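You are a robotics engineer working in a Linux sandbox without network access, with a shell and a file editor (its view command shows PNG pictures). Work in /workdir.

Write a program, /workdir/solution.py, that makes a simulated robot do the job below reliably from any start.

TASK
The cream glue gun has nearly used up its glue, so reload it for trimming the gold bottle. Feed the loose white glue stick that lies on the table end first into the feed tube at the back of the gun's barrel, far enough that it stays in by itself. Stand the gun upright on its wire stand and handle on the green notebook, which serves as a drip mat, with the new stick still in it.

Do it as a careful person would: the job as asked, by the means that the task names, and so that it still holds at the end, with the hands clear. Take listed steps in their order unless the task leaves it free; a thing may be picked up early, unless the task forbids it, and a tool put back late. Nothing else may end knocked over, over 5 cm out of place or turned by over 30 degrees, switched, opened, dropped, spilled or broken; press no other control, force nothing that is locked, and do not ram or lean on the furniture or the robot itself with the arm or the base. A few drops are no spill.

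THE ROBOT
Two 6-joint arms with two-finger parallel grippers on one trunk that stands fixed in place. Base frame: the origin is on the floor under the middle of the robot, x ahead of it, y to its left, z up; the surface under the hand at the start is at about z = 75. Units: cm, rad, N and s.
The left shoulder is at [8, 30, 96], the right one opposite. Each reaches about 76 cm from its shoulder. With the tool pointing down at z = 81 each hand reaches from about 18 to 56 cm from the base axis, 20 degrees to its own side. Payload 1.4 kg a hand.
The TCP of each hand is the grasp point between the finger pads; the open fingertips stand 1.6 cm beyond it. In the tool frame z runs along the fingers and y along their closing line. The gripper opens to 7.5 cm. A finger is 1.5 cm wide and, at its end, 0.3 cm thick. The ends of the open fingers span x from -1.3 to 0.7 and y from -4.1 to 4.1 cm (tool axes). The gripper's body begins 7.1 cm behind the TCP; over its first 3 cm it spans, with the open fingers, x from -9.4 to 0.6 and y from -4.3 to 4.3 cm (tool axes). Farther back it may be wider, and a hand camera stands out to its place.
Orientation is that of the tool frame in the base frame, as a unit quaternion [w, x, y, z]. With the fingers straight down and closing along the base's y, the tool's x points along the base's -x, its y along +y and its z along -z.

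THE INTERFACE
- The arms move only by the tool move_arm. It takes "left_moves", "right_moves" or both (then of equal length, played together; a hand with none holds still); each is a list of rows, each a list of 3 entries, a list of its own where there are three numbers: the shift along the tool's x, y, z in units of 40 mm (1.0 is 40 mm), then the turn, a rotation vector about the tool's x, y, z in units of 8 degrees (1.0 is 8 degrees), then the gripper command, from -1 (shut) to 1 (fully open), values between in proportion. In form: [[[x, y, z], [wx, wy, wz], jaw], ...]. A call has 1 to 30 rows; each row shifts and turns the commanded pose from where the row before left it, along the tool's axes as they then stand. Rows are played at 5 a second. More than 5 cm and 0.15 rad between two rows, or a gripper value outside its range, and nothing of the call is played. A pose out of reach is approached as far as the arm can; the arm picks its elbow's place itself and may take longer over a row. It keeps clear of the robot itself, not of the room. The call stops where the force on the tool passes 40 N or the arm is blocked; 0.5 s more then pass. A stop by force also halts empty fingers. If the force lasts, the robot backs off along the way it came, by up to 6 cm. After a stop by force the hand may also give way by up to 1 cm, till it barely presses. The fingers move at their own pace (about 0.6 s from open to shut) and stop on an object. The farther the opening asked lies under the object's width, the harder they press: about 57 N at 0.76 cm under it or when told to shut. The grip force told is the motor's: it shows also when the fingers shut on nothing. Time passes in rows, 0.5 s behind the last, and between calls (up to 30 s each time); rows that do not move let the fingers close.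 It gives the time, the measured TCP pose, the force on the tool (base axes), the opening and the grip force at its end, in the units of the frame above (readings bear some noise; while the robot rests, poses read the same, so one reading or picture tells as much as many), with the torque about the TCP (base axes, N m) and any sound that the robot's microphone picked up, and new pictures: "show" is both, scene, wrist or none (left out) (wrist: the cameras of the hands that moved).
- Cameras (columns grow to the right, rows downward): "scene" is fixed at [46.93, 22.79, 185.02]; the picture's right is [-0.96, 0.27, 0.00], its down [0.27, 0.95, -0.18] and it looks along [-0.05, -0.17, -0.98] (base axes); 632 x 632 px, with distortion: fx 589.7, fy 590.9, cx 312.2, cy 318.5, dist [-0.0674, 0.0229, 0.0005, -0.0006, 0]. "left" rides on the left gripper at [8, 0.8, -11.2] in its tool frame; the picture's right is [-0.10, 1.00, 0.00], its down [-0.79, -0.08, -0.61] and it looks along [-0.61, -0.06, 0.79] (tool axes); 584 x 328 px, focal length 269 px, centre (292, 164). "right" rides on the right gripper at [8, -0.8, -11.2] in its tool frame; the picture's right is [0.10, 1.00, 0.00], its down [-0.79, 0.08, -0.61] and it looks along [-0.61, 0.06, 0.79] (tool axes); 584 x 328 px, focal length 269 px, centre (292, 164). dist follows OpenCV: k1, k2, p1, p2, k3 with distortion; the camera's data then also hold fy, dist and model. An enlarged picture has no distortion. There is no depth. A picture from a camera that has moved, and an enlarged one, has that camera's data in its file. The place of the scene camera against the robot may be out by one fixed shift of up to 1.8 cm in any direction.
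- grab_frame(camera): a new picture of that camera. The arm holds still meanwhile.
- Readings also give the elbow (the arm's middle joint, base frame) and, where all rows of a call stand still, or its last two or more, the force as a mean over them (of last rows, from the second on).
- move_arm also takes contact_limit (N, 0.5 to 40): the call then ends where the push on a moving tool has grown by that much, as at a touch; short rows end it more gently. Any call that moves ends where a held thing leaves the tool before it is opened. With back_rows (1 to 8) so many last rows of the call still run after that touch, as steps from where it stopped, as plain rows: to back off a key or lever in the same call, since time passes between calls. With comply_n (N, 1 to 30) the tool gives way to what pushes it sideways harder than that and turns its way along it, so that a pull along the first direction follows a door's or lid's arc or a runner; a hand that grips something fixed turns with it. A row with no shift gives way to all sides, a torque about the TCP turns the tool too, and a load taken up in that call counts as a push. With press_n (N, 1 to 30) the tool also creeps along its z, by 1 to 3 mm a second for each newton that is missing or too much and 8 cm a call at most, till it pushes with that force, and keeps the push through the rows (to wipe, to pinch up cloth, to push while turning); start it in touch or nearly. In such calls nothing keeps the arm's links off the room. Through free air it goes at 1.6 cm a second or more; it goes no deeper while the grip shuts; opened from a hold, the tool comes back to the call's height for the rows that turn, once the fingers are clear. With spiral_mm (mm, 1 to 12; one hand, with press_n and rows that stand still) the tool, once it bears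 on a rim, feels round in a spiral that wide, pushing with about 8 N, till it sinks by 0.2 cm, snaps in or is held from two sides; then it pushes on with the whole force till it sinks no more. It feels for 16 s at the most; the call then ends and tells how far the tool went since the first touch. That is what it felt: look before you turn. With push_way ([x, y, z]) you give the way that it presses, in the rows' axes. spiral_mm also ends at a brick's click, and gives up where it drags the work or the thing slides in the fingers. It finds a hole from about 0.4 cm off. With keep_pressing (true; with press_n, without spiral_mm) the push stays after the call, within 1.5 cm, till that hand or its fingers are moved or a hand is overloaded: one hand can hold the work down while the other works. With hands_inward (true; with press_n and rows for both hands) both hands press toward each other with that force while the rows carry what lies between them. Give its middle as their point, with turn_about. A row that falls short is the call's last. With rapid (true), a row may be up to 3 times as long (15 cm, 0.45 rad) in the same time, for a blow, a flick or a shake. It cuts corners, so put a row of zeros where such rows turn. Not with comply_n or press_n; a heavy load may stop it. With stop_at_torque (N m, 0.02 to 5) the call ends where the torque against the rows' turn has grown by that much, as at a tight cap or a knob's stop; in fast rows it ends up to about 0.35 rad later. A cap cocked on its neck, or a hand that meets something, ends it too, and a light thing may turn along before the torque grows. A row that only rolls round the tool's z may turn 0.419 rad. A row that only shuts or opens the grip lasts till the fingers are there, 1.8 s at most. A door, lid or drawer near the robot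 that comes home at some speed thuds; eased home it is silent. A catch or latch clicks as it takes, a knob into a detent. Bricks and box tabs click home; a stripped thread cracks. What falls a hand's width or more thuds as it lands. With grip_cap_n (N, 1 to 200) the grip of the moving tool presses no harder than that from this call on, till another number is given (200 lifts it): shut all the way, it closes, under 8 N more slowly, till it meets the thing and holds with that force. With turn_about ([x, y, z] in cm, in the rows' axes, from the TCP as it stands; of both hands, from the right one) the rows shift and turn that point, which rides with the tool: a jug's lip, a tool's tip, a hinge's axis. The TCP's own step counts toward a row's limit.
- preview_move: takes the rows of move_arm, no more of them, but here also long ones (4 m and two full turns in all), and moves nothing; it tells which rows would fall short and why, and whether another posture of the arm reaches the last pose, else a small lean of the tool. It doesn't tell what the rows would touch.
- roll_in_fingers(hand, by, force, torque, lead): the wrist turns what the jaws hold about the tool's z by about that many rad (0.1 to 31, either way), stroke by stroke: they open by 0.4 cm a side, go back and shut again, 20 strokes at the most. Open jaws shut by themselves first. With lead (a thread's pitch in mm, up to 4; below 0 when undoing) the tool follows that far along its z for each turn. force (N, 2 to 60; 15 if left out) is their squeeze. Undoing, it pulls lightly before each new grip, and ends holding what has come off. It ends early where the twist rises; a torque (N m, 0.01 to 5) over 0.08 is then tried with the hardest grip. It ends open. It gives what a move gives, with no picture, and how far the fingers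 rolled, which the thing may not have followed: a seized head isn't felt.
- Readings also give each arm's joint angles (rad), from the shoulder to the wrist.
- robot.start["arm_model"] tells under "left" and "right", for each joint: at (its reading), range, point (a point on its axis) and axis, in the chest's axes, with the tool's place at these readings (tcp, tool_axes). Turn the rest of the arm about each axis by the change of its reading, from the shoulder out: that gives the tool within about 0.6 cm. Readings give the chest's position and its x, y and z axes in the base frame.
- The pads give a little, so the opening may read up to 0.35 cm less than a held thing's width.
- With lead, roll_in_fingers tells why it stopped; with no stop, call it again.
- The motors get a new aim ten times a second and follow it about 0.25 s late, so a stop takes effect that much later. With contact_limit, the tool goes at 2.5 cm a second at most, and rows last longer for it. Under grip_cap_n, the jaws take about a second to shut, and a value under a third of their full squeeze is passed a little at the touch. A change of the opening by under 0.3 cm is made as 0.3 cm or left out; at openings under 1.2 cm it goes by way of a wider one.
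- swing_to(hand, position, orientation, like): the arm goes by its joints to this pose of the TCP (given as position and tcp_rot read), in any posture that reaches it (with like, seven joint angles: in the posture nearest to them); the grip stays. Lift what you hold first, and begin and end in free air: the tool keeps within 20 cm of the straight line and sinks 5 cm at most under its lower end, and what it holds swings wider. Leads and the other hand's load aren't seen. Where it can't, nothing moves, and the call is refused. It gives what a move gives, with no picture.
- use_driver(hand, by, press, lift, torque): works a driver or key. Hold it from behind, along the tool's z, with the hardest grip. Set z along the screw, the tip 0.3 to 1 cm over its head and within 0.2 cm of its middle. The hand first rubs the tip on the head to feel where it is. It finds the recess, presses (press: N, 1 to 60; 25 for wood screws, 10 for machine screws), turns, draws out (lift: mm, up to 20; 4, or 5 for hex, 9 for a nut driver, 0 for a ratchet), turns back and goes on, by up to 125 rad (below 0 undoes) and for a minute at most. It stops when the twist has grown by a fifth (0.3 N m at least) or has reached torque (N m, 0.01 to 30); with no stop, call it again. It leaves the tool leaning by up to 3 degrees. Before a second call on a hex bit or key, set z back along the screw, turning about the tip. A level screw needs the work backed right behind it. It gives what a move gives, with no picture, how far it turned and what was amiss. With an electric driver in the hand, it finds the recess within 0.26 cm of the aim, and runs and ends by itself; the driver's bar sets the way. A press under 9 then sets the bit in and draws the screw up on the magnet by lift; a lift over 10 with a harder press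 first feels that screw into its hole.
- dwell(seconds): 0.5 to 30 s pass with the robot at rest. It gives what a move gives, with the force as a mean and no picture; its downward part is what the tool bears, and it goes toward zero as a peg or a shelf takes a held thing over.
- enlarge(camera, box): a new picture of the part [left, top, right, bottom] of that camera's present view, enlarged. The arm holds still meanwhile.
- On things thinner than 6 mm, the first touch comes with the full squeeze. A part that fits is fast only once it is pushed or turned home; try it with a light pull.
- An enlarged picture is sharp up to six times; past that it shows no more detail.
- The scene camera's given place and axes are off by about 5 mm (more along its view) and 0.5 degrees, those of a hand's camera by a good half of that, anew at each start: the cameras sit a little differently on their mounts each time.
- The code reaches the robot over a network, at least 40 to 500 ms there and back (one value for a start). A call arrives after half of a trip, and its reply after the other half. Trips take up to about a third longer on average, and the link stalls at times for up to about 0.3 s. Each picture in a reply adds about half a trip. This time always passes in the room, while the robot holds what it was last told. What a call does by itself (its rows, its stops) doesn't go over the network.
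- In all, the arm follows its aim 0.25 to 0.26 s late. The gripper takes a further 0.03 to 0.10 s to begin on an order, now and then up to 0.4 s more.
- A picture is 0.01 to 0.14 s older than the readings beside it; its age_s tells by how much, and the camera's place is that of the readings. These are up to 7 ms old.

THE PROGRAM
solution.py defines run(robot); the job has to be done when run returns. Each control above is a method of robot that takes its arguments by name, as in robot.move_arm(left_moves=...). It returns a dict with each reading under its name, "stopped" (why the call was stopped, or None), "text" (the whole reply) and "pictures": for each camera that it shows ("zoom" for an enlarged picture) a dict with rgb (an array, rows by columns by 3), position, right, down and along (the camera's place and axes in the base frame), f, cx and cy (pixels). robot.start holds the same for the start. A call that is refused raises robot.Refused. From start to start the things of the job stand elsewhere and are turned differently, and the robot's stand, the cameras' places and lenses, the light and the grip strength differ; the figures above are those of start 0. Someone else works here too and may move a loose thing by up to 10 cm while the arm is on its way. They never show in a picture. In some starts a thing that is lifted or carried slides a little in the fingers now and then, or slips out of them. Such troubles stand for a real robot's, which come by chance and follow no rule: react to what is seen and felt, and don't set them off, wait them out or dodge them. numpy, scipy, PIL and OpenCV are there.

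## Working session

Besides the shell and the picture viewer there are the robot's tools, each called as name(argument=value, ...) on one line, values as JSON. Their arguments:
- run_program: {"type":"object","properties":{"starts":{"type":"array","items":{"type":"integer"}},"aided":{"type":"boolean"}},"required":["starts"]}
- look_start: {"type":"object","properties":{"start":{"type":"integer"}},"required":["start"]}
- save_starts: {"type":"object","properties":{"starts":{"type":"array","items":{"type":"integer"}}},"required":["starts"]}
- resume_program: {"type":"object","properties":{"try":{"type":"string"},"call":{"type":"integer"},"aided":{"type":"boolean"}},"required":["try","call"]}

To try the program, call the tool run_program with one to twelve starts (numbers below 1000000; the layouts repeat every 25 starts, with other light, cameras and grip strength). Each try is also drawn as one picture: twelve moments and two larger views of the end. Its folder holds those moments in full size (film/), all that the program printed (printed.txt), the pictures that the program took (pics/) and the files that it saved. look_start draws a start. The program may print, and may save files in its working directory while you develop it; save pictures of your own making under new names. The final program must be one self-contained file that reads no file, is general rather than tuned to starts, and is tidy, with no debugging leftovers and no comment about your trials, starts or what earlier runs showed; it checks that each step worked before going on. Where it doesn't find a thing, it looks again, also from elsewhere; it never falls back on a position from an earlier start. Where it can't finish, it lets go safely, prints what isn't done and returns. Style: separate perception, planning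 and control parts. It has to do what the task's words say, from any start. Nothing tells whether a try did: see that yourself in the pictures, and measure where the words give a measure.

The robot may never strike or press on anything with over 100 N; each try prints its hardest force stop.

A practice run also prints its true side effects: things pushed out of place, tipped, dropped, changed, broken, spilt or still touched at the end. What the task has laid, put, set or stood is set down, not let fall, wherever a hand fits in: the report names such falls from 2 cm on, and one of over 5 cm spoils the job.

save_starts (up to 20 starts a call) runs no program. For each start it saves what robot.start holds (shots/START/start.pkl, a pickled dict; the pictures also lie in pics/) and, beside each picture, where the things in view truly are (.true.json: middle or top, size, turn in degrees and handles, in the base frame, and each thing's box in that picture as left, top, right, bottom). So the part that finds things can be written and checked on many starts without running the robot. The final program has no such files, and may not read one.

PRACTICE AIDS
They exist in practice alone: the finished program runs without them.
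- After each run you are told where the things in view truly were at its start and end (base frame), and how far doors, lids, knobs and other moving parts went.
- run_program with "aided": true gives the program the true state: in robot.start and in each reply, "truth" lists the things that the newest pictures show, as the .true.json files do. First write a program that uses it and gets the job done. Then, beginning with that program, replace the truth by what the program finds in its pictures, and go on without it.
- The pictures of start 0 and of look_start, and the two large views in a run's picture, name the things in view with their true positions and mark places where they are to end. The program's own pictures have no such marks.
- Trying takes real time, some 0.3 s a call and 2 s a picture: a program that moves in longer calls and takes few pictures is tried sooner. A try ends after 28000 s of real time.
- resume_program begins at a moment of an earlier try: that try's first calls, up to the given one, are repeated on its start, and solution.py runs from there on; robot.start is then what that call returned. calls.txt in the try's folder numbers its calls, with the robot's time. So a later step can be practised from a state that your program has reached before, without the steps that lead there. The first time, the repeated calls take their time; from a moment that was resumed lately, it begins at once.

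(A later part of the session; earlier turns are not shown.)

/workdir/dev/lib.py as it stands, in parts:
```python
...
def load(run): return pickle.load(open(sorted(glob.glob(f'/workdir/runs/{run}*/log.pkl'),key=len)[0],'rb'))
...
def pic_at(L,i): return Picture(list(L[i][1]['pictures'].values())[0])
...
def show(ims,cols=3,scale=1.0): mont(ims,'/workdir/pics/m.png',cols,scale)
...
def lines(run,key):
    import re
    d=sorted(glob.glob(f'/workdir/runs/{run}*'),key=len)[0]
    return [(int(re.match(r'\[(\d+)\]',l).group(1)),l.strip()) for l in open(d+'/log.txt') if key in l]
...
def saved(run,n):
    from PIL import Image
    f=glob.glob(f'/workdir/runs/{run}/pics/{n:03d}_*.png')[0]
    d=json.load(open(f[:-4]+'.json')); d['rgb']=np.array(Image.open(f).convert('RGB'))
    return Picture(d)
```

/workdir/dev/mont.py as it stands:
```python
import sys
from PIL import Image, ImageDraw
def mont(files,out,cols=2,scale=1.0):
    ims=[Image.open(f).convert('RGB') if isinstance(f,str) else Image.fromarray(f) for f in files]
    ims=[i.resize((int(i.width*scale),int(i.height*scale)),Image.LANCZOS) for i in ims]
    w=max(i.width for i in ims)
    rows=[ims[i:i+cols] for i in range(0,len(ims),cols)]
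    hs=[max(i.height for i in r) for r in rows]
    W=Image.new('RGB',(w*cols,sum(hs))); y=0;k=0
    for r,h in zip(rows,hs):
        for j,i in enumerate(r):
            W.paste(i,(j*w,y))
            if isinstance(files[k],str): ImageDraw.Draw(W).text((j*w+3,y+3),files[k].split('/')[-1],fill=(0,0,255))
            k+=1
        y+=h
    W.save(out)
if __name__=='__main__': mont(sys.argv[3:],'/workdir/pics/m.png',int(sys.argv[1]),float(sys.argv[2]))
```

run_program(starts=[253,264,136,213,255,126,244,105,217,223,292,349], aided=true)

```text
start 253: the program ran to its end; ended at 126 s after 108 calls; force stops 0; side effects: none; picture: runs/034_start253/film.png
truly, at the start (base frame, cm): glue stick middle [45.0, -27.0, 75.5], turned 0.0 degrees; glue gun feed tube top [52.0, -6.2, 84.9], turned 0.0 degrees; glue gun middle [52.0, -7.3, 81.4], turned -90.0 degrees; notebook middle [47.3, 25.0, 75.6], turned -122.0 degrees; heat switch middle [50.3, -9.5, 82.0], slid to 0.0 (shut 0.0, open 0.6); wooden gift tag middle [59.5, -39.0, 75.1], turned -78.0 degrees; glue gun trigger middle [52.0, -8.4, 79.4], slid to -0.0 (shut 0.0, open 1.4); red satin ribbon middle [65.0, -26.6, 75.2], its own corners [[53.4, -25.2, 75.0], [53.7, -28.9, 75.0], [76.4, -27.5, 75.7], [76.4, -24.2, 75.1]], 100% lying open; gold rhinestone strip middle [66.4, -20.9, 75.1], its own corners [[55.1, -21.8, 75.1], [55.3, -23.2, 75.1], [77.9, -20.7, 75.1], [77.7, -19.2, 75.1]], 100% lying open; box lid middle [62.5, -51.0, 80.2], turned -84.0 degrees; gift box middle [62.5, -51.0, 77.6], turned -84.0 degrees; wire stand middle [52.0, -0.8, 76.0], turned to -0.0 degrees (shut 0.0, open 62.0); gold rosette middle [72.5, -31.0, 75.4], turned -80.0 degrees; silver rhinestone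 strip middle [65.2, 8.0, 75.1], its own corners [[54.6, 11.7, 75.1], [54.2, 10.2, 75.1], [76.1, 5.1, 75.1], [76.5, 6.6, 75.1]], 100% lying open; silver rosette middle [75.0, -35.5, 75.4], turned -60.0 degrees; paint dish middle [72.0, 52.0, 76.7], turned -90.0 degrees
truly, at the end (base frame, cm): glue stick middle [49.7, 21.4, 88.8], turned 68.0 degrees; glue gun feed tube top [47.7, 25.2, 86.2], turned 29.0 degrees; glue gun middle [48.2, 24.2, 82.7], turned -61.0 degrees; notebook middle [47.3, 25.0, 75.6], turned -122.0 degrees; wire stand middle [45.1, 29.9, 77.3], turned to -0.0 degrees (shut 0.0, open 62.0); heat switch middle [47.8, 21.5, 83.3], slid to 0.0 (shut 0.0, open 0.6); glue gun trigger middle [48.8, 23.2, 80.7], slid to -0.0 (shut 0.0, open 1.4); box lid middle [62.5, -51.0, 80.2], turned -84.0 degrees; wooden gift tag middle [59.5, -39.0, 75.1], turned -78.0 degrees; gift box middle [62.5, -51.0, 77.6], turned -84.0 degrees; glue stick cup middle [61.5, -63.5, 78.0], turned -90.0 degrees
truly, parts that move: heat switch slides from 0 (shut) to 6 (open) mm: 0 at the start, 0 to 0 on the way, 0 at the end; glue gun trigger slides from 0 (shut) to 14 (open) mm: -0 at the start, -0 to -0 on the way, -0 at the end; wire stand turns from 0 (shut) to 62 (open) degrees: -0 at the start, -0 to 0.2 on the way, -0 at the end
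Done: the stick is 4.0 cm deep in the gun, which stands on the notebook.

start 264: the program ran to its end; ended at 130 s after 111 calls; force stops 0; side effects: none; picture: runs/034_start264/film.png
truly, at the start (base frame, cm): glue stick middle [55.0, -27.0, 75.5], turned 0.0 degrees; glue gun feed tube top [62.0, -6.2, 84.9], turned 0.0 degrees; glue gun middle [62.0, -7.3, 81.4], turned -90.0 degrees; notebook middle [71.3, 35.8, 75.7], turned -82.0 degrees; glue gun trigger middle [62.0, -8.4, 79.4], slid to -0.0 (shut 0.0, open 1.4); wooden gift tag middle [69.5, -39.0, 75.1], turned -78.0 degrees; red satin ribbon middle [75.0, -26.6, 75.2], its own corners [[63.4, -25.2, 75.0], [63.7, -28.9, 75.0], [86.4, -27.5, 75.7], [86.4, -24.2, 75.1]], 100% lying open; wire stand middle [62.0, -0.8, 76.0], turned to -0.0 degrees (shut 0.0, open 62.0); box lid middle [72.5, -51.0, 80.2], turned -84.0 degrees; gold rhinestone strip middle [76.4, -20.9, 75.1], its own corners [[65.1, -21.8, 75.1], [65.3, -23.2, 75.1], [87.9, -20.7, 75.1], [87.7, -19.2, 75.1]], 100% lying open; gift box middle [72.5, -51.0, 77.6], turned -84.0 degrees; silver rhinestone strip middle [75.2, 8.0, 75.1], its own corners [[64.6, 11.7, 75.1], [64.2, 10.2, 75.1], [86.1, 5.1, 75.1], [86.5, 6.6, 75.1]], 100% lying open; gold rosette middle [82.5, -31.0, 75.4], turned -80.0 degrees
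truly, at the end (base frame, cm): glue stick middle [75.5, 34.3, 88.9], turned 158.0 degrees; glue gun feed tube top [71.2, 35.9, 86.2], turned 70.0 degrees; glue gun middle [72.2, 35.5, 82.7], turned -20.0 degrees; notebook middle [71.3, 35.8, 75.7], turned -82.0 degrees; wire stand middle [66.2, 37.7, 77.3], turned to 0.0 degrees (shut 0.0, open 62.0)
truly, parts that move: glue gun trigger slides from 0 (shut) to 14 (open) mm: -0 at the start, -0 to -0 on the way, -0 at the end; wire stand turns from 0 (shut) to 62 (open) degrees: -0 at the start, -0 to 0.5 on the way, 0 at the end; heat switch slides from 0 (shut) to 6 (open) mm: 0 at the start, 0 to 0 on the way, -0 at the end; dial turns from 0 (shut) to 355 (open) degrees: 0 at the start, 0 to 0 on the way, 0 at the end
Done: the stick is 3.8 cm deep in the gun, which stands on the notebook.

start 136: the program ran to its end; ended at 122 s after 107 calls; force stops 0; side effects: none; picture: runs/034_start136/film.png
truly, at the start (base frame, cm): glue stick middle [50.0, -27.0, 75.5], turned 0.0 degrees; glue gun feed tube top [57.0, -6.2, 84.9], turned 0.0 degrees; glue gun middle [57.0, -7.3, 81.4], turned -90.0 degrees; notebook middle [58.3, 33.6, 75.6], turned -7.0 degrees; glue gun trigger middle [57.0, -8.4, 79.4], slid to -0.0 (shut 0.0, open 1.4); wooden gift tag middle [64.5, -39.0, 75.1], turned -78.0 degrees; red satin ribbon middle [70.0, -26.6, 75.2], its own corners [[58.4, -25.2, 75.0], [58.7, -28.9, 75.0], [81.4, -27.5, 75.7], [81.4, -24.2, 75.1]], 100% lying open; gold rhinestone strip middle [71.4, -20.9, 75.1], its own corners [[60.1, -21.8, 75.1], [60.3, -23.2, 75.1], [82.9, -20.7, 75.1], [82.7, -19.2, 75.1]], 100% lying open; box lid middle [67.5, -51.0, 80.2], turned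 -84.0 degrees; wire stand middle [57.0, -0.8, 76.0], turned to -0.0 degrees (shut 0.0, open 62.0); gift box middle [67.5, -51.0, 77.6], turned -84.0 degrees; gold rosette middle [77.5, -31.0, 75.4], turned -80.0 degrees; silver rhinestone strip middle [70.2, 8.0, 75.1], its own corners [[59.6, 11.7, 75.1], [59.2, 10.2, 75.1], [81.1, 5.1, 75.1], [81.5, 6.6, 75.1]], 100% lying open; silver rosette middle [80.0, -35.5, 75.4], turned -60.0 degrees; glue stick cup middle [66.5, -63.5, 78.0], turned -90.0 degrees; paint dish middle [77.0, 52.0, 76.7], turned -90.0 degrees
truly, at the end (base frame, cm): glue stick middle [61.5, 36.5, 88.8], turned -155.0 degrees; glue gun feed tube top [58.9, 33.0, 86.2], turned 144.0 degrees; glue gun middle [59.5, 33.9, 82.7], turned 54.0 degrees; notebook middle [58.3, 33.6, 75.6], turned -7.0 degrees; glue gun trigger middle [60.2, 34.9, 80.7], slid to -0.0 (shut 0.0, open 1.4); heat switch middle [62.2, 34.8, 83.3], slid to 0.0 (shut 0.0, open 0.6); wire stand middle [55.8, 28.7, 77.3], turned to -0.0 degrees (shut 0.0, open 62.0); box lid middle [67.5, -51.0, 80.2], turned -84.0 degrees; wooden gift tag middle [64.5, -39.0, 75.1], turned -78.0 degrees
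truly, parts that move: glue gun trigger slides from 0 (shut) to 14 (open) mm: -0 at the start, -0 to -0 on the way, -0 at the end; wire stand turns from 0 (shut) to 62 (open) degrees: -0 at the start, -0 to 0.1 on the way, -0 at the end; heat switch slides from 0 (shut) to 6 (open) mm: 0 at the start, 0 to 0 on the way, 0 at the end; dial turns from 0 (shut) to 355 (open) degrees: 0 at the start, 0 to 0 on the way, 0 at the end
Done: the stick is 4.0 cm deep in the gun, which stands on the notebook.

start 213: the program ran to its end; ended at 2762 s after 2030 calls; force stops 0; side effects: none; picture: runs/034_start213/film.png
truly, at the start (base frame, cm): glue stick middle [50.0, -22.0, 75.5], turned 0.0 degrees; glue gun feed tube top [57.0, -1.2, 84.9], turned 0.0 degrees; glue gun middle [57.0, -2.3, 81.4], turned -90.0 degrees; notebook middle [44.7, 28.7, 75.6], turned 160.0 degrees; wooden gift tag middle [64.5, -34.0, 75.1], turned -78.0 degrees; heat switch middle [55.3, -4.5, 82.0], slid to 0.0 (shut 0.0, open 0.6); box lid middle [67.5, -46.0, 80.2], turned -84.0 degrees; glue gun trigger middle [57.0, -3.4, 79.4], slid to -0.0 (shut 0.0, open 1.4); wire stand middle [57.0, 4.2, 76.0], turned to -0.0 degrees (shut 0.0, open 62.0); gift box middle [67.5, -46.0, 77.6], turned -84.0 degrees; red satin ribbon middle [70.0, -21.6, 75.2], its own corners [[58.4, -20.2, 75.0], [58.7, -23.9, 75.0], [81.4, -22.5, 75.7], [81.4, -19.2, 75.1]], 100% lying open; silver rhinestone strip middle [70.2, 13.0, 75.1], its own corners [[59.6, 16.7, 75.1], [59.2, 15.2, 75.1], [81.1, 10.1, 75.1], [81.5, 11.6, 75.1]], 100% lying open; gold rhinestone strip middle [71.4, -15.9, 75.1], its own corners [[60.1, -16.8, 75.1], [60.3, -18.2, 75.1], [82.9, -15.7, 75.1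], [82.7, -14.2, 75.1]], 100% lying open; gold rosette middle [77.5, -26.0, 75.4], turned -80.0 degrees; glue stick cup middle [66.5, -58.5, 78.0], turned -90.0 degrees; silver rosette middle [80.0, -30.5, 75.4], turned -60.0 degrees
truly, at the end (base frame, cm): glue stick middle [47.8, 31.6, 88.7], turned -144.0 degrees; glue gun feed tube top [44.5, 28.8, 86.2], turned 131.0 degrees; glue gun middle [45.3, 29.5, 82.7], turned 41.0 degrees; notebook middle [44.7, 28.7, 75.6], turned 160.0 degrees; glue gun trigger middle [46.2, 30.3, 80.7], slid to -0.0 (shut 0.0, open 1.4); wire stand middle [40.5, 25.3, 77.3], turned to 0.0 degrees (shut 0.0, open 62.0); box lid middle [67.5, -46.0, 80.2], turned -84.0 degrees
truly, parts that move: heat switch slides from 0 (shut) to 6 (open) mm: 0 at the start, 0 to 0 on the way, 0 at the end; glue gun trigger slides from 0 (shut) to 14 (open) mm: -0 at the start, -0 to -0 on the way, -0 at the end; wire stand turns from 0 (shut) to 62 (open) degrees: -0 at the start, -0 to 0.5 on the way, 0 at the end
Trouble: the stick and the feed tube can't be made out together.
Trouble: the stick does not enter the feed tube.
Trouble: the stick does not line up with the feed tube.
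Trouble: the stick does not enter the feed tube.
Trouble: the stick and the feed tube can't be made out together.
Trouble: the stick does not enter the feed tube.
Trouble: the stick does not line up with the feed tube.
Trouble: the stick does not enter the feed tube.
Trouble: the stick does not enter the feed tube.
Trouble: the stick does not line up with the feed tube.
Trouble: the stick does not line up with the feed tube.
Trouble: the stick does not line up with the feed tube.
Trouble: the stick does not line up with the feed tube.
Trouble: the stick does not line up with the feed tube.
Trouble: the stick does not enter the feed tube.
Not done: the gun was not seen to stand on the notebook.

start 255: the program ran to its end; ended at 180 s after 136 calls; force stops 0; side effects: none; picture: runs/034_start255/film.png
truly, at the start (base frame, cm): glue stick middle [45.0, -27.0, 75.5], turned 0.0 degrees; glue gun feed tube top [52.0, -6.2, 84.9], turned 0.0 degrees; glue gun middle [52.0, -7.3, 81.4], turned -90.0 degrees; notebook middle [42.1, 24.2, 75.6], turned 100.0 degrees; heat switch middle [50.3, -9.5, 82.0], slid to 0.0 (shut 0.0, open 0.6); wooden gift tag middle [59.5, -39.0, 75.1], turned -78.0 degrees; glue gun trigger middle [52.0, -8.4, 79.4], slid to -0.0 (shut 0.0, open 1.4); red satin ribbon middle [65.0, -26.6, 75.2], its own corners [[53.4, -25.2, 75.0], [53.7, -28.9, 75.0], [76.4, -27.5, 75.7], [76.4, -24.2, 75.1]], 100% lying open; gold rhinestone strip middle [66.4, -20.9, 75.1], its own corners [[55.1, -21.8, 75.1], [55.3, -23.2, 75.1], [77.9, -20.7, 75.1], [77.7, -19.2, 75.1]], 100% lying open; box lid middle [62.5, -51.0, 80.2], turned -84.0 degrees; gift box middle [62.5, -51.0, 77.6], turned -84.0 degrees; wire stand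 middle [52.0, -0.8, 76.0], turned to -0.0 degrees (shut 0.0, open 62.0); gold rosette middle [72.5, -31.0, 75.4], turned -80.0 degrees; silver rhinestone strip middle [65.2, 8.0, 75.1], its own corners [[54.6, 11.7, 75.1], [54.2, 10.2, 75.1], [76.1, 5.1, 75.1], [76.5, 6.6, 75.1]], 100% lying open; silver rosette middle [75.0, -35.5, 75.4], turned -60.0 degrees; paint dish middle [72.0, 52.0, 76.7], turned -90.0 degrees
truly, at the end (base frame, cm): glue stick middle [45.6, 27.0, 88.9], turned 118.0 degrees; glue gun feed tube top [42.1, 24.4, 86.2], turned 129.0 degrees; glue gun middle [42.9, 25.0, 82.7], turned 39.0 degrees; notebook middle [42.1, 24.2, 75.6], turned 100.0 degrees; glue gun trigger middle [43.8, 25.8, 80.7], slid to -0.0 (shut 0.0, open 1.4); wire stand middle [37.9, 21.0, 77.3], turned to 0.5 degrees (shut 0.0, open 62.0); box lid middle [62.5, -51.0, 80.2], turned -84.0 degrees; wooden gift tag middle [59.5, -39.0, 75.1], turned -78.0 degrees; gift box middle [62.5, -51.0, 77.6], turned -84.0 degrees; glue stick cup middle [61.5, -63.5, 78.0], turned -90.0 degrees
truly, parts that move: heat switch slides from 0 (shut) to 6 (open) mm: 0 at the start, 0 to 0 on the way, 0 at the end; glue gun trigger slides from 0 (shut) to 14 (open) mm: -0 at the start, -0 to -0 on the way, -0 at the end; wire stand turns from 0 (shut) to 62 (open) degrees: -0 at the start, -0 to 0.8 on the way, 0.5 at the end
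Done: the stick is 4.1 cm deep in the gun, which stands on the notebook.

start 126: the program ran to its end; ended at 134 s after 119 calls; force stops 0; side effects: none; picture: runs/034_start126/film.png
truly, at the start (base frame, cm): glue stick middle [45.0, -27.0, 75.5], turned 0.0 degrees; glue gun feed tube top [52.0, -6.2, 84.9], turned 0.0 degrees; glue gun middle [52.0, -7.3, 81.4], turned -90.0 degrees; notebook middle [55.2, 37.8, 75.6], turned -155.0 degrees; heat switch middle [50.3, -9.5, 82.0], slid to 0.0 (shut 0.0, open 0.6); wooden gift tag middle [59.5, -39.0, 75.1], turned -78.0 degrees; glue gun trigger middle [52.0, -8.4, 79.4], slid to -0.0 (shut 0.0, open 1.4); red satin ribbon middle [65.0, -26.6, 75.2], its own corners [[53.4, -25.2, 75.0], [53.7, -28.9, 75.0], [76.4, -27.5, 75.7], [76.4, -24.2, 75.1]], 100% lying open; gold rhinestone strip middle [66.4, -20.9, 75.1], its own corners [[55.1, -21.8, 75.1], [55.3, -23.2, 75.1], [77.9, -20.7, 75.1], [77.7, -19.2, 75.1]], 100% lying open; box lid middle [62.5, -51.0, 80.2], turned -84.0 degrees; gift box middle [62.5, -51.0, 77.6], turned -84.0 degrees; wire stand middle [52.0, -0.8, 76.0], turned to -0.0 degrees (shut 0.0, open 62.0); gold rosette middle [72.5, -31.0, 75.4], turned -80.0 degrees; silver rhinestone strip middle [65.2, 8.0, 75.1], its own corners [[54.6, 11.7, 75.1], [54.2, 10.2, 75.1], [76.1, 5.1, 75.1], [76.5, 6.6, 75.1]], 100% lying open; silver rosette middle [75.0, -35.5, 75.4], turned -60.0 degrees; glue stick cup middle [61.5, -63.5, 78.0], turned -90.0 degrees
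truly, at the end (base frame, cm): glue stick middle [58.2, 35.3, 88.8], turned 118.0 degrees; glue gun feed tube top [54.8, 37.9, 86.2], turned 53.0 degrees; glue gun middle [55.7, 37.3, 82.7], turned -37.0 degrees; notebook middle [55.2, 37.8, 75.6], turned -155.0 degrees; wire stand middle [50.6, 41.2, 77.3], turned to -0.0 degrees (shut 0.0, open 62.0); heat switch middle [56.4, 34.6, 83.3], slid to 0.0 (shut 0.0, open 0.6); box lid middle [62.5, -51.0, 80.2], turned -84.0 degrees; wooden gift tag middle [59.5, -39.0, 75.1], turned -78.0 degrees; gift box middle [62.5, -51.0, 77.6], turned -84.0 degrees; glue stick cup middle [61.5, -63.5, 78.0], turned -90.0 degrees
truly, parts that move: heat switch slides from 0 (shut) to 6 (open) mm: 0 at the start, 0 to 0 on the way, 0 at the end; glue gun trigger slides from 0 (shut) to 14 (open) mm: -0 at the start, -0 to -0 on the way, -0 at the end; wire stand turns from 0 (shut) to 62 (open) degrees: -0 at the start, -0 to 0.6 on the way, -0 at the end; dial turns from 0 (shut) to 355 (open) degrees: 0 at the start, 0 to 0 on the way, 0 at the end
Done: the stick is 3.9 cm deep in the gun, which stands on the notebook.

start 244: the program ran to its end; ended at 844 s after 913 calls; force stops 0; side effects: none; picture: runs/034_start244/film.png
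truly, at the start (base frame, cm): glue stick middle [50.0, -22.0, 75.5], turned 0.0 degrees; glue gun feed tube top [57.0, -1.2, 84.9], turned 0.0 degrees; glue gun middle [57.0, -2.3, 81.4], turned -90.0 degrees; notebook middle [52.0, 38.5, 75.6], turned 94.0 degrees; wooden gift tag middle [64.5, -34.0, 75.1], turned -78.0 degrees; heat switch middle [55.3, -4.5, 82.0], slid to 0.0 (shut 0.0, open 0.6); glue gun trigger middle [57.0, -3.4, 79.4], slid to -0.0 (shut 0.0, open 1.4); box lid middle [67.5, -46.0, 80.2], turned -84.0 degrees; wire stand middle [57.0, 4.2, 76.0], turned to -0.0 degrees (shut 0.0, open 62.0); red satin ribbon middle [70.0, -21.6, 75.2], its own corners [[58.4, -20.2, 75.0], [58.7, -23.9, 75.0], [81.4, -22.5, 75.7], [81.4, -19.2, 75.1]], 100% lying open; gift box middle [67.5, -46.0, 77.6], turned -84.0 degrees; gold rhinestone strip middle [71.4, -15.9, 75.1], its own corners [[60.1, -16.8, 75.1], [60.3, -18.2, 75.1], [82.9, -15.7, 75.1], [82.7, -14.2, 75.1]], 100% lying open; silver rhinestone strip middle [70.2, 13.0, 75.1], its own corners [[59.6, 16.7, 75.1], [59.2, 15.2, 75.1], [81.1, 10.1, 75.1], [81.5, 11.6, 75.1]], 100% lying open; gold rosette middle [77.5, -26.0, 75.4], turned -80.0 degrees; glue stick cup middle [66.5, -58.5, 78.0], turned -90.0 degrees; silver rosette middle [80.0, -30.5, 75.4], turned -60.0 degrees
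truly, at the end (base frame, cm): glue gun feed tube top [46.5, -9.6, 84.9], turned 58.0 degrees; glue gun middle [47.4, -10.1, 81.4], turned -32.0 degrees; notebook middle [52.0, 38.5, 75.6], turned 94.0 degrees; loaded glue stick middle [47.7, -10.4, 85.7], slid to 1.27 (shut -2.0, open 8.2); box lid middle [67.5, -46.0, 80.2], turned -84.0 degrees; glue gun trigger middle [48.4, -10.8, 79.4], slid to -0.0 (shut 0.0, open 1.4)
truly, parts that move: heat switch slides from 0 (shut) to 6 (open) mm: 0 at the start, 0 to 0 on the way, 0 at the end; glue gun trigger slides from 0 (shut) to 14 (open) mm: -0 at the start, -0 to -0 on the way, -0 at the end; wire stand turns from 0 (shut) to 62 (open) degrees: -0 at the start, -0 to 5.6 on the way, 0 at the end; dial turns from 0 (shut) to 355 (open) degrees: 0 at the start, 0 to 0 on the way, 0 at the end; loaded glue stick slides from -20 (shut) to 82 (open) mm: -17.8 at the start, -17.8 to 12.7 on the way, 12.7 at the end
Trouble: the stick did not stay in the feed tube.
Trouble: the glue stick is nowhere to be seen.
Trouble: the glue stick is nowhere to be seen.
Trouble: the glue stick is nowhere to be seen.
Trouble: the glue stick is out of reach.
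Trouble: the glue stick is nowhere to be seen.
Trouble: the glue stick is nowhere to be seen.
Trouble: the glue stick is nowhere to be seen.
Trouble: the glue stick is nowhere to be seen.
Trouble: the glue stick is nowhere to be seen.
Not done: the stick is not in the gun, and the gun is not on the notebook.

start 105: the program ran to its end; ended at 117 s after 111 calls; force stops 0; side effects: none; picture: runs/034_start105/film.png
truly, at the start (base frame, cm): glue stick middle [45.0, -27.0, 75.5], turned 0.0 degrees; glue gun feed tube top [52.0, -6.2, 84.9], turned 0.0 degrees; glue gun middle [52.0, -7.3, 81.4], turned -90.0 degrees; notebook middle [42.1, 24.2, 75.6], turned 100.0 degrees; heat switch middle [50.3, -9.5, 82.0], slid to 0.0 (shut 0.0, open 0.6); wooden gift tag middle [59.5, -39.0, 75.1], turned -78.0 degrees; glue gun trigger middle [52.0, -8.4, 79.4], slid to -0.0 (shut 0.0, open 1.4); red satin ribbon middle [65.0, -26.6, 75.2], its own corners [[53.4, -25.2, 75.0], [53.7, -28.9, 75.0], [76.4, -27.5, 75.7], [76.4, -24.2, 75.1]], 100% lying open; gold rhinestone strip middle [66.4, -20.9, 75.1], its own corners [[55.1, -21.8, 75.1], [55.3, -23.2, 75.1], [77.9, -20.7, 75.1], [77.7, -19.2, 75.1]], 100% lying open; box lid middle [62.5, -51.0, 80.2], turned -84.0 degrees; gift box middle [62.5, -51.0, 77.6], turned -84.0 degrees; wire stand middle [52.0, -0.8, 76.0], turned to -0.0 degrees (shut 0.0, open 62.0); gold rosette middle [72.5, -31.0, 75.4], turned -80.0 degrees; silver rhinestone strip middle [65.2, 8.0, 75.1], its own corners [[54.6, 11.7, 75.1], [54.2, 10.2, 75.1], [76.1, 5.1, 75.1], [76.5, 6.6, 75.1]], 100% lying open; silver rosette middle [75.0, -35.5, 75.4], turned -60.0 degrees; paint dish middle [72.0, 52.0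, 76.7], turned -90.0 degrees
truly, at the end (base frame, cm): glue stick middle [45.6, 27.2, 88.8], turned -171.0 degrees; glue gun feed tube top [42.2, 24.6, 86.2], turned 128.0 degrees; glue gun middle [43.0, 25.3, 82.7], turned 38.0 degrees; notebook middle [42.1, 24.2, 75.6], turned 100.0 degrees; heat switch middle [45.8, 25.3, 83.3], slid to 0.0 (shut 0.0, open 0.6); glue gun trigger middle [43.9, 26.0, 80.7], slid to -0.0 (shut 0.0, open 1.4); wire stand middle [37.9, 21.3, 77.3], turned to 0.5 degrees (shut 0.0, open 62.0); box lid middle [62.5, -51.0, 80.2], turned -84.0 degrees; wooden gift tag middle [59.5, -39.0, 75.1], turned -78.0 degrees; gift box middle [62.5, -51.0, 77.6], turned -84.0 degrees; glue stick cup middle [61.5, -63.5, 78.0], turned -90.0 degrees
truly, parts that move: heat switch slides from 0 (shut) to 6 (open) mm: 0 at the start, 0 to 0 on the way, 0 at the end; glue gun trigger slides from 0 (shut) to 14 (open) mm: -0 at the start, -0 to -0 on the way, -0 at the end; wire stand turns from 0 (shut) to 62 (open) degrees: -0 at the start, -0 to 0.7 on the way, 0.5 at the end
Done: the stick is 4.0 cm deep in the gun, which stands on the notebook.

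start 217: the program ran to its end; ended at 156 s after 118 calls; force stops 0; side effects: none; picture: runs/034_start217/film.png
truly, at the start (base frame, cm): glue stick middle [50.0, -22.0, 75.5], turned 0.0 degrees; glue gun feed tube top [57.0, -1.2, 84.9], turned 0.0 degrees; glue gun middle [57.0, -2.3, 81.4], turned -90.0 degrees; notebook middle [47.3, 42.3, 75.6], turned 167.0 degrees; wooden gift tag middle [64.5, -34.0, 75.1], turned -78.0 degrees; heat switch middle [55.3, -4.5, 82.0], slid to 0.0 (shut 0.0, open 0.6); box lid middle [67.5, -46.0, 80.2], turned -84.0 degrees; glue gun trigger middle [57.0, -3.4, 79.4], slid to -0.0 (shut 0.0, open 1.4); wire stand middle [57.0, 4.2, 76.0], turned to -0.0 degrees (shut 0.0, open 62.0); gift box middle [67.5, -46.0, 77.6], turned -84.0 degrees; red satin ribbon middle [70.0, -21.6, 75.2], its own corners [[58.4, -20.2, 75.0], [58.7, -23.9, 75.0], [81.4, -22.5, 75.7], [81.4, -19.2, 75.1]], 100% lying open; gold rhinestone strip middle [71.4, -15.9, 75.1], its own corners [[60.1, -16.8, 75.1], [60.3, -18.2, 75.1], [82.9, -15.7, 75.1], [82.7, -14.2, 75.1]], 100% lying open; silver rhinestone strip middle [70.2, 13.0, 75.1], its own corners [[59.6, 16.7, 75.1], [59.2, 15.2, 75.1], [81.1, 10.1, 75.1], [81.5, 11.6, 75.1]], 100% lying open; gold rosette middle [77.5, -26.0, 75.4], turned -80.0 degrees; glue stick cup middle [66.5, -58.5, 78.0], turned -90.0 degrees; silver rosette middle [80.0, -30.5, 75.4], turned -60.0 degrees
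truly, at the end (base frame, cm): glue stick middle [50.4, 45.5, 88.8], turned -130.0 degrees; glue gun feed tube top [47.5, 42.2, 86.2], turned 138.0 degrees; glue gun middle [48.2, 43.0, 82.7], turned 48.0 degrees; notebook middle [47.3, 42.3, 75.6], turned 167.0 degrees; glue gun trigger middle [49.0, 43.9, 80.7], slid to -0.0 (shut 0.0, open 1.4); wire stand middle [43.9, 38.2, 77.3], turned to -0.0 degrees (shut 0.0, open 62.0); box lid middle [67.5, -46.0, 80.2], turned -84.0 degrees; wooden gift tag middle [64.5, -34.0, 75.1], turned -78.0 degrees; gift box middle [67.5, -46.0, 77.6], turned -84.0 degrees
truly, parts that move: heat switch slides from 0 (shut) to 6 (open) mm: 0 at the start, 0 to 0 on the way, 0 at the end; glue gun trigger slides from 0 (shut) to 14 (open) mm: -0 at the start, -0 to -0 on the way, -0 at the end; wire stand turns from 0 (shut) to 62 (open) degrees: -0 at the start, -0 to 0.6 on the way, -0 at the end; dial turns from 0 (shut) to 355 (open) degrees: 0 at the start, 0 to 0 on the way, 0 at the end
Done: the stick is 4.1 cm deep in the gun, which stands on the notebook.

start 223: the program ran to its end; ended at 753 s after 553 calls; force stops 0; side effects: none; picture: runs/034_start223/film.png
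truly, at the start (base frame, cm): glue stick middle [50.0, -22.0, 75.5], turned 0.0 degrees; glue gun feed tube top [57.0, -1.2, 84.9], turned 0.0 degrees; glue gun middle [57.0, -2.3, 81.4], turned -90.0 degrees; notebook middle [46.4, 28.5, 75.6], turned 112.0 degrees; wooden gift tag middle [64.5, -34.0, 75.1], turned -78.0 degrees; heat switch middle [55.3, -4.5, 82.0], slid to 0.0 (shut 0.0, open 0.6); glue gun trigger middle [57.0, -3.4, 79.4], slid to -0.0 (shut 0.0, open 1.4); box lid middle [67.5, -46.0, 80.2], turned -84.0 degrees; wire stand middle [57.0, 4.2, 76.0], turned to -0.0 degrees (shut 0.0, open 62.0); red satin ribbon middle [70.0, -21.6, 75.2], its own corners [[58.4, -20.2, 75.0], [58.7, -23.9, 75.0], [81.4, -22.5, 75.7], [81.4, -19.2, 75.1]], 100% lying open; gift box middle [67.5, -46.0, 77.6], turned -84.0 degrees; gold rhinestone strip middle [71.4, -15.9, 75.1], its own corners [[60.1, -16.8, 75.1], [60.3, -18.2, 75.1], [82.9, -15.7, 75.1], [82.7, -14.2, 75.1]], 100% lying open; silver rhinestone strip middle [70.2, 13.0, 75.1], its own corners [[59.6, 16.7, 75.1], [59.2, 15.2, 75.1], [81.1, 10.1, 75.1], [81.5, 11.6, 75.1]], 100% lying open; gold rosette middle [77.5, -26.0, 75.4], turned -80.0 degrees; glue stick cup middle [66.5, -58.5, 78.0], turned -90.0 degrees; silver rosette middle [80.0, -30.5, 75.4], turned -60.0 degrees
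truly, at the end (base frame, cm): glue stick middle [50.4, 28.1, 89.0], turned 146.0 degrees; glue gun feed tube top [45.9, 28.6, 86.2], turned 85.0 degrees; glue gun middle [46.9, 28.5, 82.7], turned -5.0 degrees; notebook middle [46.4, 28.5, 75.6], turned 112.0 degrees; wire stand middle [40.5, 29.1, 77.3], turned to -0.0 degrees (shut 0.0, open 62.0); heat switch middle [49.0, 26.6, 83.3], slid to 0.0 (shut 0.0, open 0.6); glue gun trigger middle [48.1, 28.4, 80.7], slid to -0.0 (shut 0.0, open 1.4); box lid middle [67.5, -46.0, 80.2], turned -84.0 degrees
truly, parts that move: heat switch slides from 0 (shut) to 6 (open) mm: 0 at the start, 0 to 0 on the way, 0 at the end; glue gun trigger slides from 0 (shut) to 14 (open) mm: -0 at the start, -0 to -0 on the way, -0 at the end; wire stand turns from 0 (shut) to 62 (open) degrees: -0 at the start, -0 to 0.8 on the way, -0 at the end
Trouble: the stick does not enter the feed tube.
Trouble: the stick does not enter the feed tube.
Done: the stick is 3.7 cm deep in the gun, which stands on the notebook.

start 292: the program ran to its end; ended at 614 s after 501 calls; force stops 0; side effects: none; picture: runs/034_start292/film.png
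truly, at the start (base frame, cm): glue stick middle [50.0, -22.0, 75.5], turned 0.0 degrees; glue gun feed tube top [57.0, -1.2, 84.9], turned 0.0 degrees; glue gun middle [57.0, -2.3, 81.4], turned -90.0 degrees; notebook middle [47.3, 42.3, 75.6], turned 167.0 degrees; wooden gift tag middle [64.5, -34.0, 75.1], turned -78.0 degrees; heat switch middle [55.3, -4.5, 82.0], slid to 0.0 (shut 0.0, open 0.6); glue gun trigger middle [57.0, -3.4, 79.4], slid to -0.0 (shut 0.0, open 1.4); box lid middle [67.5, -46.0, 80.2], turned -84.0 degrees; wire stand middle [57.0, 4.2, 76.0], turned to -0.0 degrees (shut 0.0, open 62.0); red satin ribbon middle [70.0, -21.6, 75.2], its own corners [[58.4, -20.2, 75.0], [58.7, -23.9, 75.0], [81.4, -22.5, 75.7], [81.4, -19.2, 75.1]], 100% lying open; gift box middle [67.5, -46.0, 77.6], turned -84.0 degrees; gold rhinestone strip middle [71.4, -15.9, 75.1], its own corners [[60.1, -16.8, 75.1], [60.3, -18.2, 75.1], [82.9, -15.7, 75.1], [82.7, -14.2, 75.1]], 100% lying open; silver rhinestone strip middle [70.2, 13.0, 75.1], its own corners [[59.6, 16.7, 75.1], [59.2, 15.2, 75.1], [81.1, 10.1, 75.1], [81.5, 11.6, 75.1]], 100% lying open; gold rosette middle [77.5, -26.0, 75.4], turned -80.0 degrees; glue stick cup middle [66.5, -58.5, 78.0], turned -90.0 degrees; silver rosette middle [80.0, -30.5, 75.4], turned -60.0 degrees
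truly, at the end (base frame, cm): glue stick middle [49.9, 45.9, 88.9], turned -82.0 degrees; glue gun feed tube top [46.8, 42.6, 86.2], turned 138.0 degrees; glue gun middle [47.6, 43.3, 82.7], turned 48.0 degrees; notebook middle [47.3, 42.3, 75.6], turned 167.0 degrees; heat switch middle [50.3, 43.9, 83.3], slid to 0.0 (shut 0.0, open 0.6); glue gun trigger middle [48.3, 44.2, 80.7], slid to -0.0 (shut 0.0, open 1.4); wire stand middle [43.2, 38.6, 77.3], turned to -0.0 degrees (shut 0.0, open 62.0); box lid middle [67.5, -46.0, 80.2], turned -84.0 degrees; wooden gift tag middle [64.5, -34.0, 75.1], turned -78.0 degrees; gift box middle [67.5, -46.0, 77.6], turned -84.0 degrees
truly, parts that move: heat switch slides from 0 (shut) to 6 (open) mm: 0 at the start, 0 to 0 on the way, 0 at the end; glue gun trigger slides from 0 (shut) to 14 (open) mm: -0 at the start, -0 to -0 on the way, -0 at the end; wire stand turns from 0 (shut) to 62 (open) degrees: -0 at the start, -0 to 0.3 on the way, -0 at the end; dial turns from 0 (shut) to 355 (open) degrees: 0 at the start, 0 to 0 on the way, 0 at the end
Trouble: the stick does not enter the feed tube.
Trouble: the stick does not enter the feed tube.
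Trouble: the glue gun has slipped out of the fingers.
Done: the stick is 3.9 cm deep in the gun, which stands on the notebook.

start 349: the program ran to its end; ended at 150 s after 124 calls; force stops 0; side effects: none; picture: runs/034_start349/film.png
truly, at the start (base frame, cm): glue stick middle [55.0, -27.0, 75.5], turned 0.0 degrees; glue gun feed tube top [62.0, -6.2, 84.9], turned 0.0 degrees; glue gun middle [62.0, -7.3, 81.4], turned -90.0 degrees; notebook middle [67.3, 37.7, 75.6], turned 95.0 degrees; heat switch middle [60.3, -9.5, 82.0], slid to 0.0 (shut 0.0, open 0.6); glue gun trigger middle [62.0, -8.4, 79.4], slid to -0.0 (shut 0.0, open 1.4); wooden gift tag middle [69.5, -39.0, 75.1], turned -78.0 degrees; red satin ribbon middle [75.0, -26.6, 75.2], its own corners [[63.4, -25.2, 75.0], [63.7, -28.9, 75.0], [86.4, -27.5, 75.7], [86.4, -24.2, 75.1]], 100% lying open; wire stand middle [62.0, -0.8, 76.0], turned to -0.0 degrees (shut 0.0, open 62.0); box lid middle [72.5, -51.0, 80.2], turned -84.0 degrees; gold rhinestone strip middle [76.4, -20.9, 75.1], its own corners [[65.1, -21.8, 75.1], [65.3, -23.2, 75.1], [87.9, -20.7, 75.1], [87.7, -19.2, 75.1]], 100% lying open; gift box middle [72.5, -51.0, 77.6], turned -84.0 degrees; silver rhinestone strip middle [75.2, 8.0, 75.1], its own corners [[64.6, 11.7, 75.1], [64.2, 10.2, 75.1], [86.1, 5.1, 75.1], [86.5, 6.6, 75.1]], 100% lying open; gold rosette middle [82.5, -31.0, 75.4], turned -80.0 degrees
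truly, at the end (base frame, cm): glue stick middle [71.4, 36.0, 88.8], turned 91.0 degrees; glue gun feed tube top [67.3, 37.8, 86.2], turned 67.0 degrees; glue gun middle [68.3, 37.4, 82.7], turned -23.0 degrees; notebook middle [67.3, 37.7, 75.6], turned 95.0 degrees; wire stand middle [62.3, 40.0, 77.3], turned to -0.0 degrees (shut 0.0, open 62.0); heat switch middle [69.7, 35.0, 83.3], slid to 0.0 (shut 0.0, open 0.6); glue gun trigger middle [69.3, 37.0, 80.7], slid to -0.0 (shut 0.0, open 1.4)
truly, parts that move: heat switch slides from 0 (shut) to 6 (open) mm: 0 at the start, 0 to 0 on the way, 0 at the end; glue gun trigger slides from 0 (shut) to 14 (open) mm: -0 at the start, -0 to -0 on the way, -0 at the end; wire stand turns from 0 (shut) to 62 (open) degrees: -0 at the start, -0 to 0.1 on the way, -0 at the end; dial turns from 0 (shut) to 355 (open) degrees: 0 at the start, 0 to 0 on the way, 0 at the end
Done: the stick is 3.8 cm deep in the gun, which stands on the notebook.
```

```bash
cd /workdir/dev; export OMP_NUM_THREADS=1 OPENBLAS_NUM_THREADS=1; cp -r ../src ../bak/src_034
grep -E "tip|dab|entered|gauge|held_gun" ../runs/034_start223/log.txt | cut -c1-120 | head -30; echo; grep -E "tip|dab|entered|push|depth|held_gun" ../runs/034_start244/log.txt | cut -c1-120 | head -40
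python3 - <<'E'
exec(open('lib.py').read())
def fit(im,w=400,h=260):
    s=min(w/im.shape[1],h/im.shape[0]); im=cv2.resize(im,None,fx=s,fy=s,interpolation=cv2.INTER_AREA)
    o=np.zeros((h,w,3),np.uint8); o[:im.shape[0],:im.shape[1]]=im[:h,:w]; return o
ims=[]
for s in(213,223,292,244):
    r=f'034_start{s}'; L=load(r); i=lines(r,'entered?')[0][0]
    ps=[k for k in range(i-4,i+1) if L[k][1].get('pictures')][-2:]
    ims.append([fit(pic_at(L,k).rgb) for k in ps])
show([a for a,b in ims]+[b for a,b in ims],4)
E
```

```text
[22] held_gun 0.58 [56.55 -1.56 81.38] -0.73 0.52 [0.2  0.48] ([57.0, -2.3, 81.4], 0.0, 0) ev 71.38
[25] held_gun 0.56 [56.54 -1.64 81.4 ] -1.62 0.21 [-0.08  0.19] ([57.0, -2.3, 81.4], -1.0, 0) ev 67.28
[46] gauge True [0.72, 0.97, 0.73]
[46] gauge stick True 0.37 0.59
[46] tip [-4.61 -1.65  1.56] [ 4.3  -0.15  3.15] [0.89 0.   0.45]
[50] gauge False [0.84, 0.97, 0.95]
[50] gauge stick False 0.44 0.72
[50] tip [-0.28 -1.53 -0.54] 0.54
[53] gauge False [0.84, 0.82, 0.96]
[53] gauge stick False 0.41 0.68
[53] tip [ 0.02 -0.67  0.07] 0.7
[54] dab [-0.03 -0.05 -0.05]
[55] dab [-0.01  0.01 -0.01]
[58] gauge False [0.72, 0.77, 0.66]
[58] gauge stick False 0.3 0.53
[58] gauge True [0.72, 0.77, 0.66]
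[58] gauge stick True 0.34 0.61
[58] entered? [ 0.16  0.35 -0.07] 0.33
[62] gauge True [0.85, 0.88, 0.97]
[62] gauge stick True 0.41 0.67
[63] dab [0.01 0.05 0.  ]
[66] gauge False [0.71, 0.77, 0.65]
[66] gauge stick False 0.29 0.54
[66] gauge True [0.71, 0.77, 0.65]
[66] gauge stick True 0.33 0.62
[66] entered? [ 0.24  0.42 -0.07] 0.42
[70] gauge True [0.85, 0.82, 0.96]
[70] gauge stick True 0.4 0.6
[71] dab [0.07 0.05 0.05]
[74] gauge False [0.71, 0.77, 0.65]

[25] held_gun 0.86 [57.38 -1.99 81.39] 0.46 0.18 [-0.04  0.17] ([57.0, -2.3, 81.4], 0.0, 0) ev 57.19
[28] held_gun 0.84 [57.13 -2.02 81.39] 0.57 1.75 [1.72 0.31] ([56.8, -2.3, 81.5], 0.0, 2) ev 54.01
[61] tip [-3.54 -1.16  1.86] [ 4.3  -0.2   3.83] [ 0.89 -0.    0.45]
[65] tip [-0.39 -1.46 -0.51] 0.57
[68] tip [ 0.03 -0.69  0.03] 0.43
[69] dab [0.05 0.02 0.03]
[72] entered? [-0.02  0.32  0.02] 0.34
[73] push 4.0 0.14 0.46 true 0.42 [-0.07  0.46  0.03]
[74] push 6.0 0.22 0.68 true 0.7 [-0.18  0.76  0.02]
[75] push 8.0 0.39 1.08 true 1.06 [-0.24  1.24  0.03]
[76] push 10.0 0.85 1.92 true 2.0 [-0.54  2.16 -0.01]
[79] push 9.77 0.83 2.75 true 2.81 [-0.56  2.98 -0.05]
[82] push 8.73 0.78 3.46 true 3.53 [-0.11  3.46 -0.02]
[85] push 6.17 0.37 3.75 true 3.83 [-0.09  3.75 -0.02]
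[91] held_gun 0.84 [56.93 -1.72 81.35] 0.64 0.92 [0.9  0.19] ([56.6, -2.0, 81.4], 0.0, 1) ev 54.37
[92] stick_depth 1.0 4.0 3.92
[99] held_gun 0.82 [50.49 39.25 90.42] 67.28 3.38 [-2.85  1.82] ([50.7, 38.4, 90.7], 66.0, 3) ev 73.34
[101] held_gun 0.83 [52.65 39.73 86.22] 67.12 0.08 [ 0.06 -0.04] ([52.7, 38.9, 86.5], 66.0, 0) ev 75.33
[111] held_gun 0.76 [53.06 39.52 82.79] 67.1 0.57 [ 0.43 -0.38] ([53.1, 38.7, 82.7], 66.0, 1) ev 65.85
[120] stick_depth 0.82 1.25 3.93
[132] held_gun 0.78 [53.06 39.71 82.71] 66.29 0.2 [-0.13 -0.15] ([53.1, 38.9, 82.7], 65.0, 0) ev 69.5
[135] held_gun 0.79 [53.19 39.92 82.72] 66.49 0.97 [-0.97 -0.06] ([53.2, 39.1, 82.7], 66.0, 1) ev 69.76
[141] held_gun 0.7 [46.21 10.61 88.28] 59.9 6.32 [0.49 6.29] ([46.0, 10.3, 87.9], 59.0, 6) ev 75.22
[143] held_gun 0.7 [47.59 10.39 84.93] 59.37 0.72 [0.69 0.2 ] ([47.4, 10.0, 84.6], 59.0, 1) ev 77.85
[151] held_gun 0.65 [47.54 10.15 81.52] 60.6 0.94 [-0.91 -0.24] ([47.6, 9.8, 81.6], 59.0, 2) ev 62.73
[172] push 4.0 0.42 1.67 true 3.88 [0.24 1.67 0.22]
[173] push 5.92 0.09 1.76 true 3.98 [0.22 1.84 0.26]
[174] push 7.92 0.26 2.02 true 4.22 [0.18 2.17 0.26]
[175] push 9.92 0.06 2.07 true 4.22 [0.14 2.31 0.28]
[176] push 11.92 0.09 2.17 true 4.29 [0.09 2.48 0.29]
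[177] push 13.92 0.02 2.18 true 4.25 [0.08 2.58 0.32]
[178] push 15.92 0.05 2.24 true 4.24 [0.05 2.71 0.33]
[179] push 17.92 0.03 2.26 true 4.24 [0.02 2.82 0.33]
[180] push 19.92 0.03 2.29 true 4.17 [0.02 2.93 0.37]
[181] push 21.92 0.05 2.35 true 4.24 [-0.03  3.06  0.38]
[182] push 23.92 0.11 2.45 true 4.24 [-0.08  3.25  0.36]
[183] push 25.92 0.11 2.57 true 4.24 [-0.15  3.45  0.34]
[184] push 27.92 0.04 2.61 true 4.24 [-0.18  3.56  0.36]
[185] push 29.92 0.04 2.64 true 4.24 [-0.2   3.68  0.39]
[192] held_gun 0.65 [47.31 10.22 81.48] 59.87 0.57 [-0.43  0.37] ([47.2, 9.9, 81.4], 59.0, 0) ev 63.38
```

View /workdir/pics/m.png

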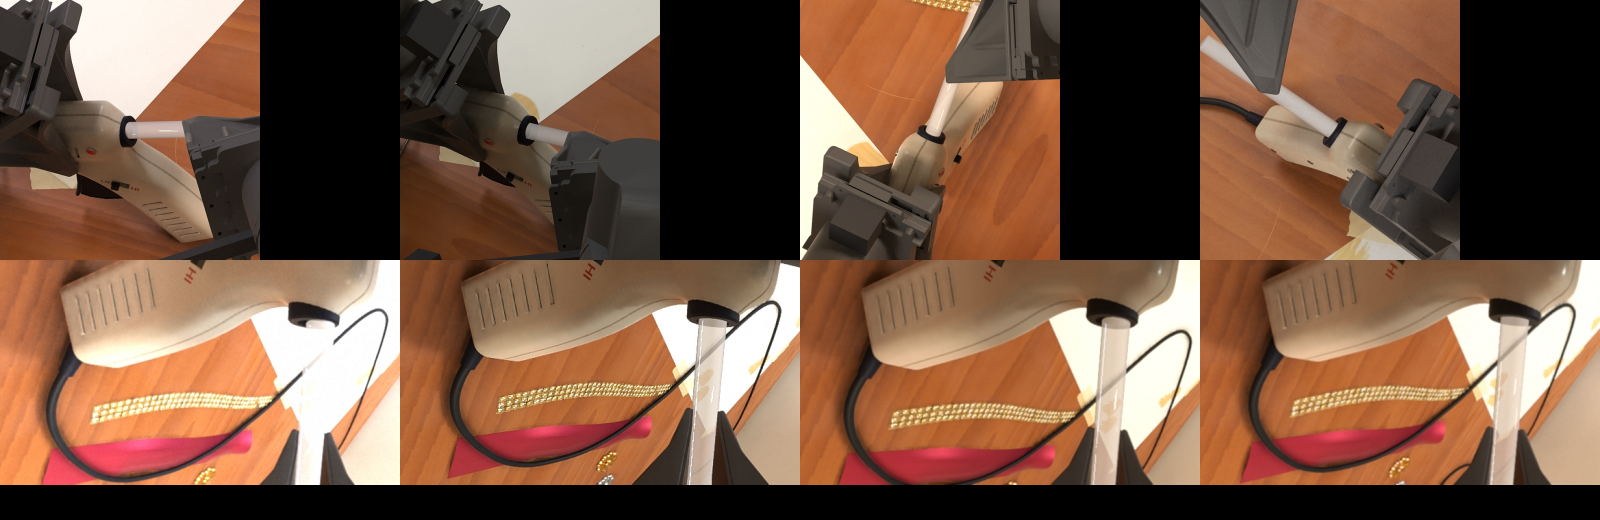

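```bash
cd /workdir/dev; export OMP_NUM_THREADS=1 OPENBLAS_NUM_THREADS=1
grep -E "tip|dab|entered|gauge stick" ../runs/034_start292/log.txt | cut -c1-90 | head -18; echo;  grep -E "tip|dab|entered|gauge stick" ../runs/034_start213/log.txt | cut -c1-90 | head -24; grep stick_depth ../runs/034_start244/log.txt | head -4
python3 - <<'E'
exec(open('lib.py').read())
r='034_start244'; L=load(r); ims=[]
for i,l in lines(r,'stick_depth')[1:4]:
    while not L[i][1].get('pictures'): i-=1
    ims.append(cv2.resize(pic_at(L,i).rgb,(380,380)))
import os
r='029_start14'; sc=max(int(os.path.basename(f)[:3]) for f in glob.glob(f'../runs/{r}/pics/*_scene.png')); ims.append(cv2.resize(saved(r,sc-1).rgb,(380,380)))
show(ims,4)
E
```

```text
[47] gauge stick True 0.57 0.73
[47] tip [-5.19 -1.44  0.57] [ 4.5  -0.38  4.35] [0.87 0.   0.49]
[51] gauge stick False 0.54 0.64
[51] tip [-0.33 -1.74 -0.38] 0.15
[54] gauge stick False 0.53 0.68
[54] tip [ 0.06 -0.8   0.01] 0.24
[55] dab [-0.09  0.12  0.06]
[56] dab [0.13 0.01 0.11]
[57] dab [ 0.02  0.12 -0.04]
[60] gauge stick False 0.51 0.59
[60] entered? [-0.08  0.43  0.23] 0.01
[64] gauge stick False 0.55 0.7
[65] dab [-0.02  0.01  0.23]
[66] dab [-0.04  0.03 -0.03]
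[69] gauge stick False 0.49 0.57
[69] entered? [-0.21  0.55  0.19] 0.01
[73] gauge stick False 0.55 0.56
[74] dab [-0.11  0.24 -0.  ]

[48] gauge stick True 0.51 0.3
[51] gauge stick True 0.61 0.25
[58] gauge stick True 0.53 0.29
[114] gauge stick True 0.51 0.4
[114] tip [-3.59 -2.02  2.78] [ 3.82 -0.21  4.15] [ 0.88 -0.01  0.48]
[118] gauge stick False 0.59 0.24
[118] gauge stick True 0.5 0.18
[118] tip [-0.73 -1.34 -0.59] 0.67
[121] gauge stick True 0.54 0.39
[121] tip [ 0.17 -0.3   0.05] 1.44
[124] gauge stick False 0.61 0.24
[124] gauge stick True 0.51 0.27
[124] tip [ 0.   -0.77 -0.05] 0.22
[127] gauge stick True 0.53 0.39
[127] tip [-0.04 -0.37  0.03] 0.21
[128] dab [0.02 0.1  0.15]
[129] dab [-0.08  0.03  0.08]
[130] dab [0.03 0.12 0.02]
[133] gauge stick False 0.49 0.27
[133] gauge stick True 0.49 0.27
[133] entered? [0.21 0.64 0.2 ] -0.02
[137] gauge stick True 0.49 0.36
[138] dab [0.01 0.07 0.09]
[141] gauge stick False 0.46 0.22
[92] stick_depth 1.0 4.0 3.92
[120] stick_depth 0.82 1.25 3.93
[193] stick_depth 1.0 4.05 4.24
[223] stick_depth 0.93 1.35 9.99
```

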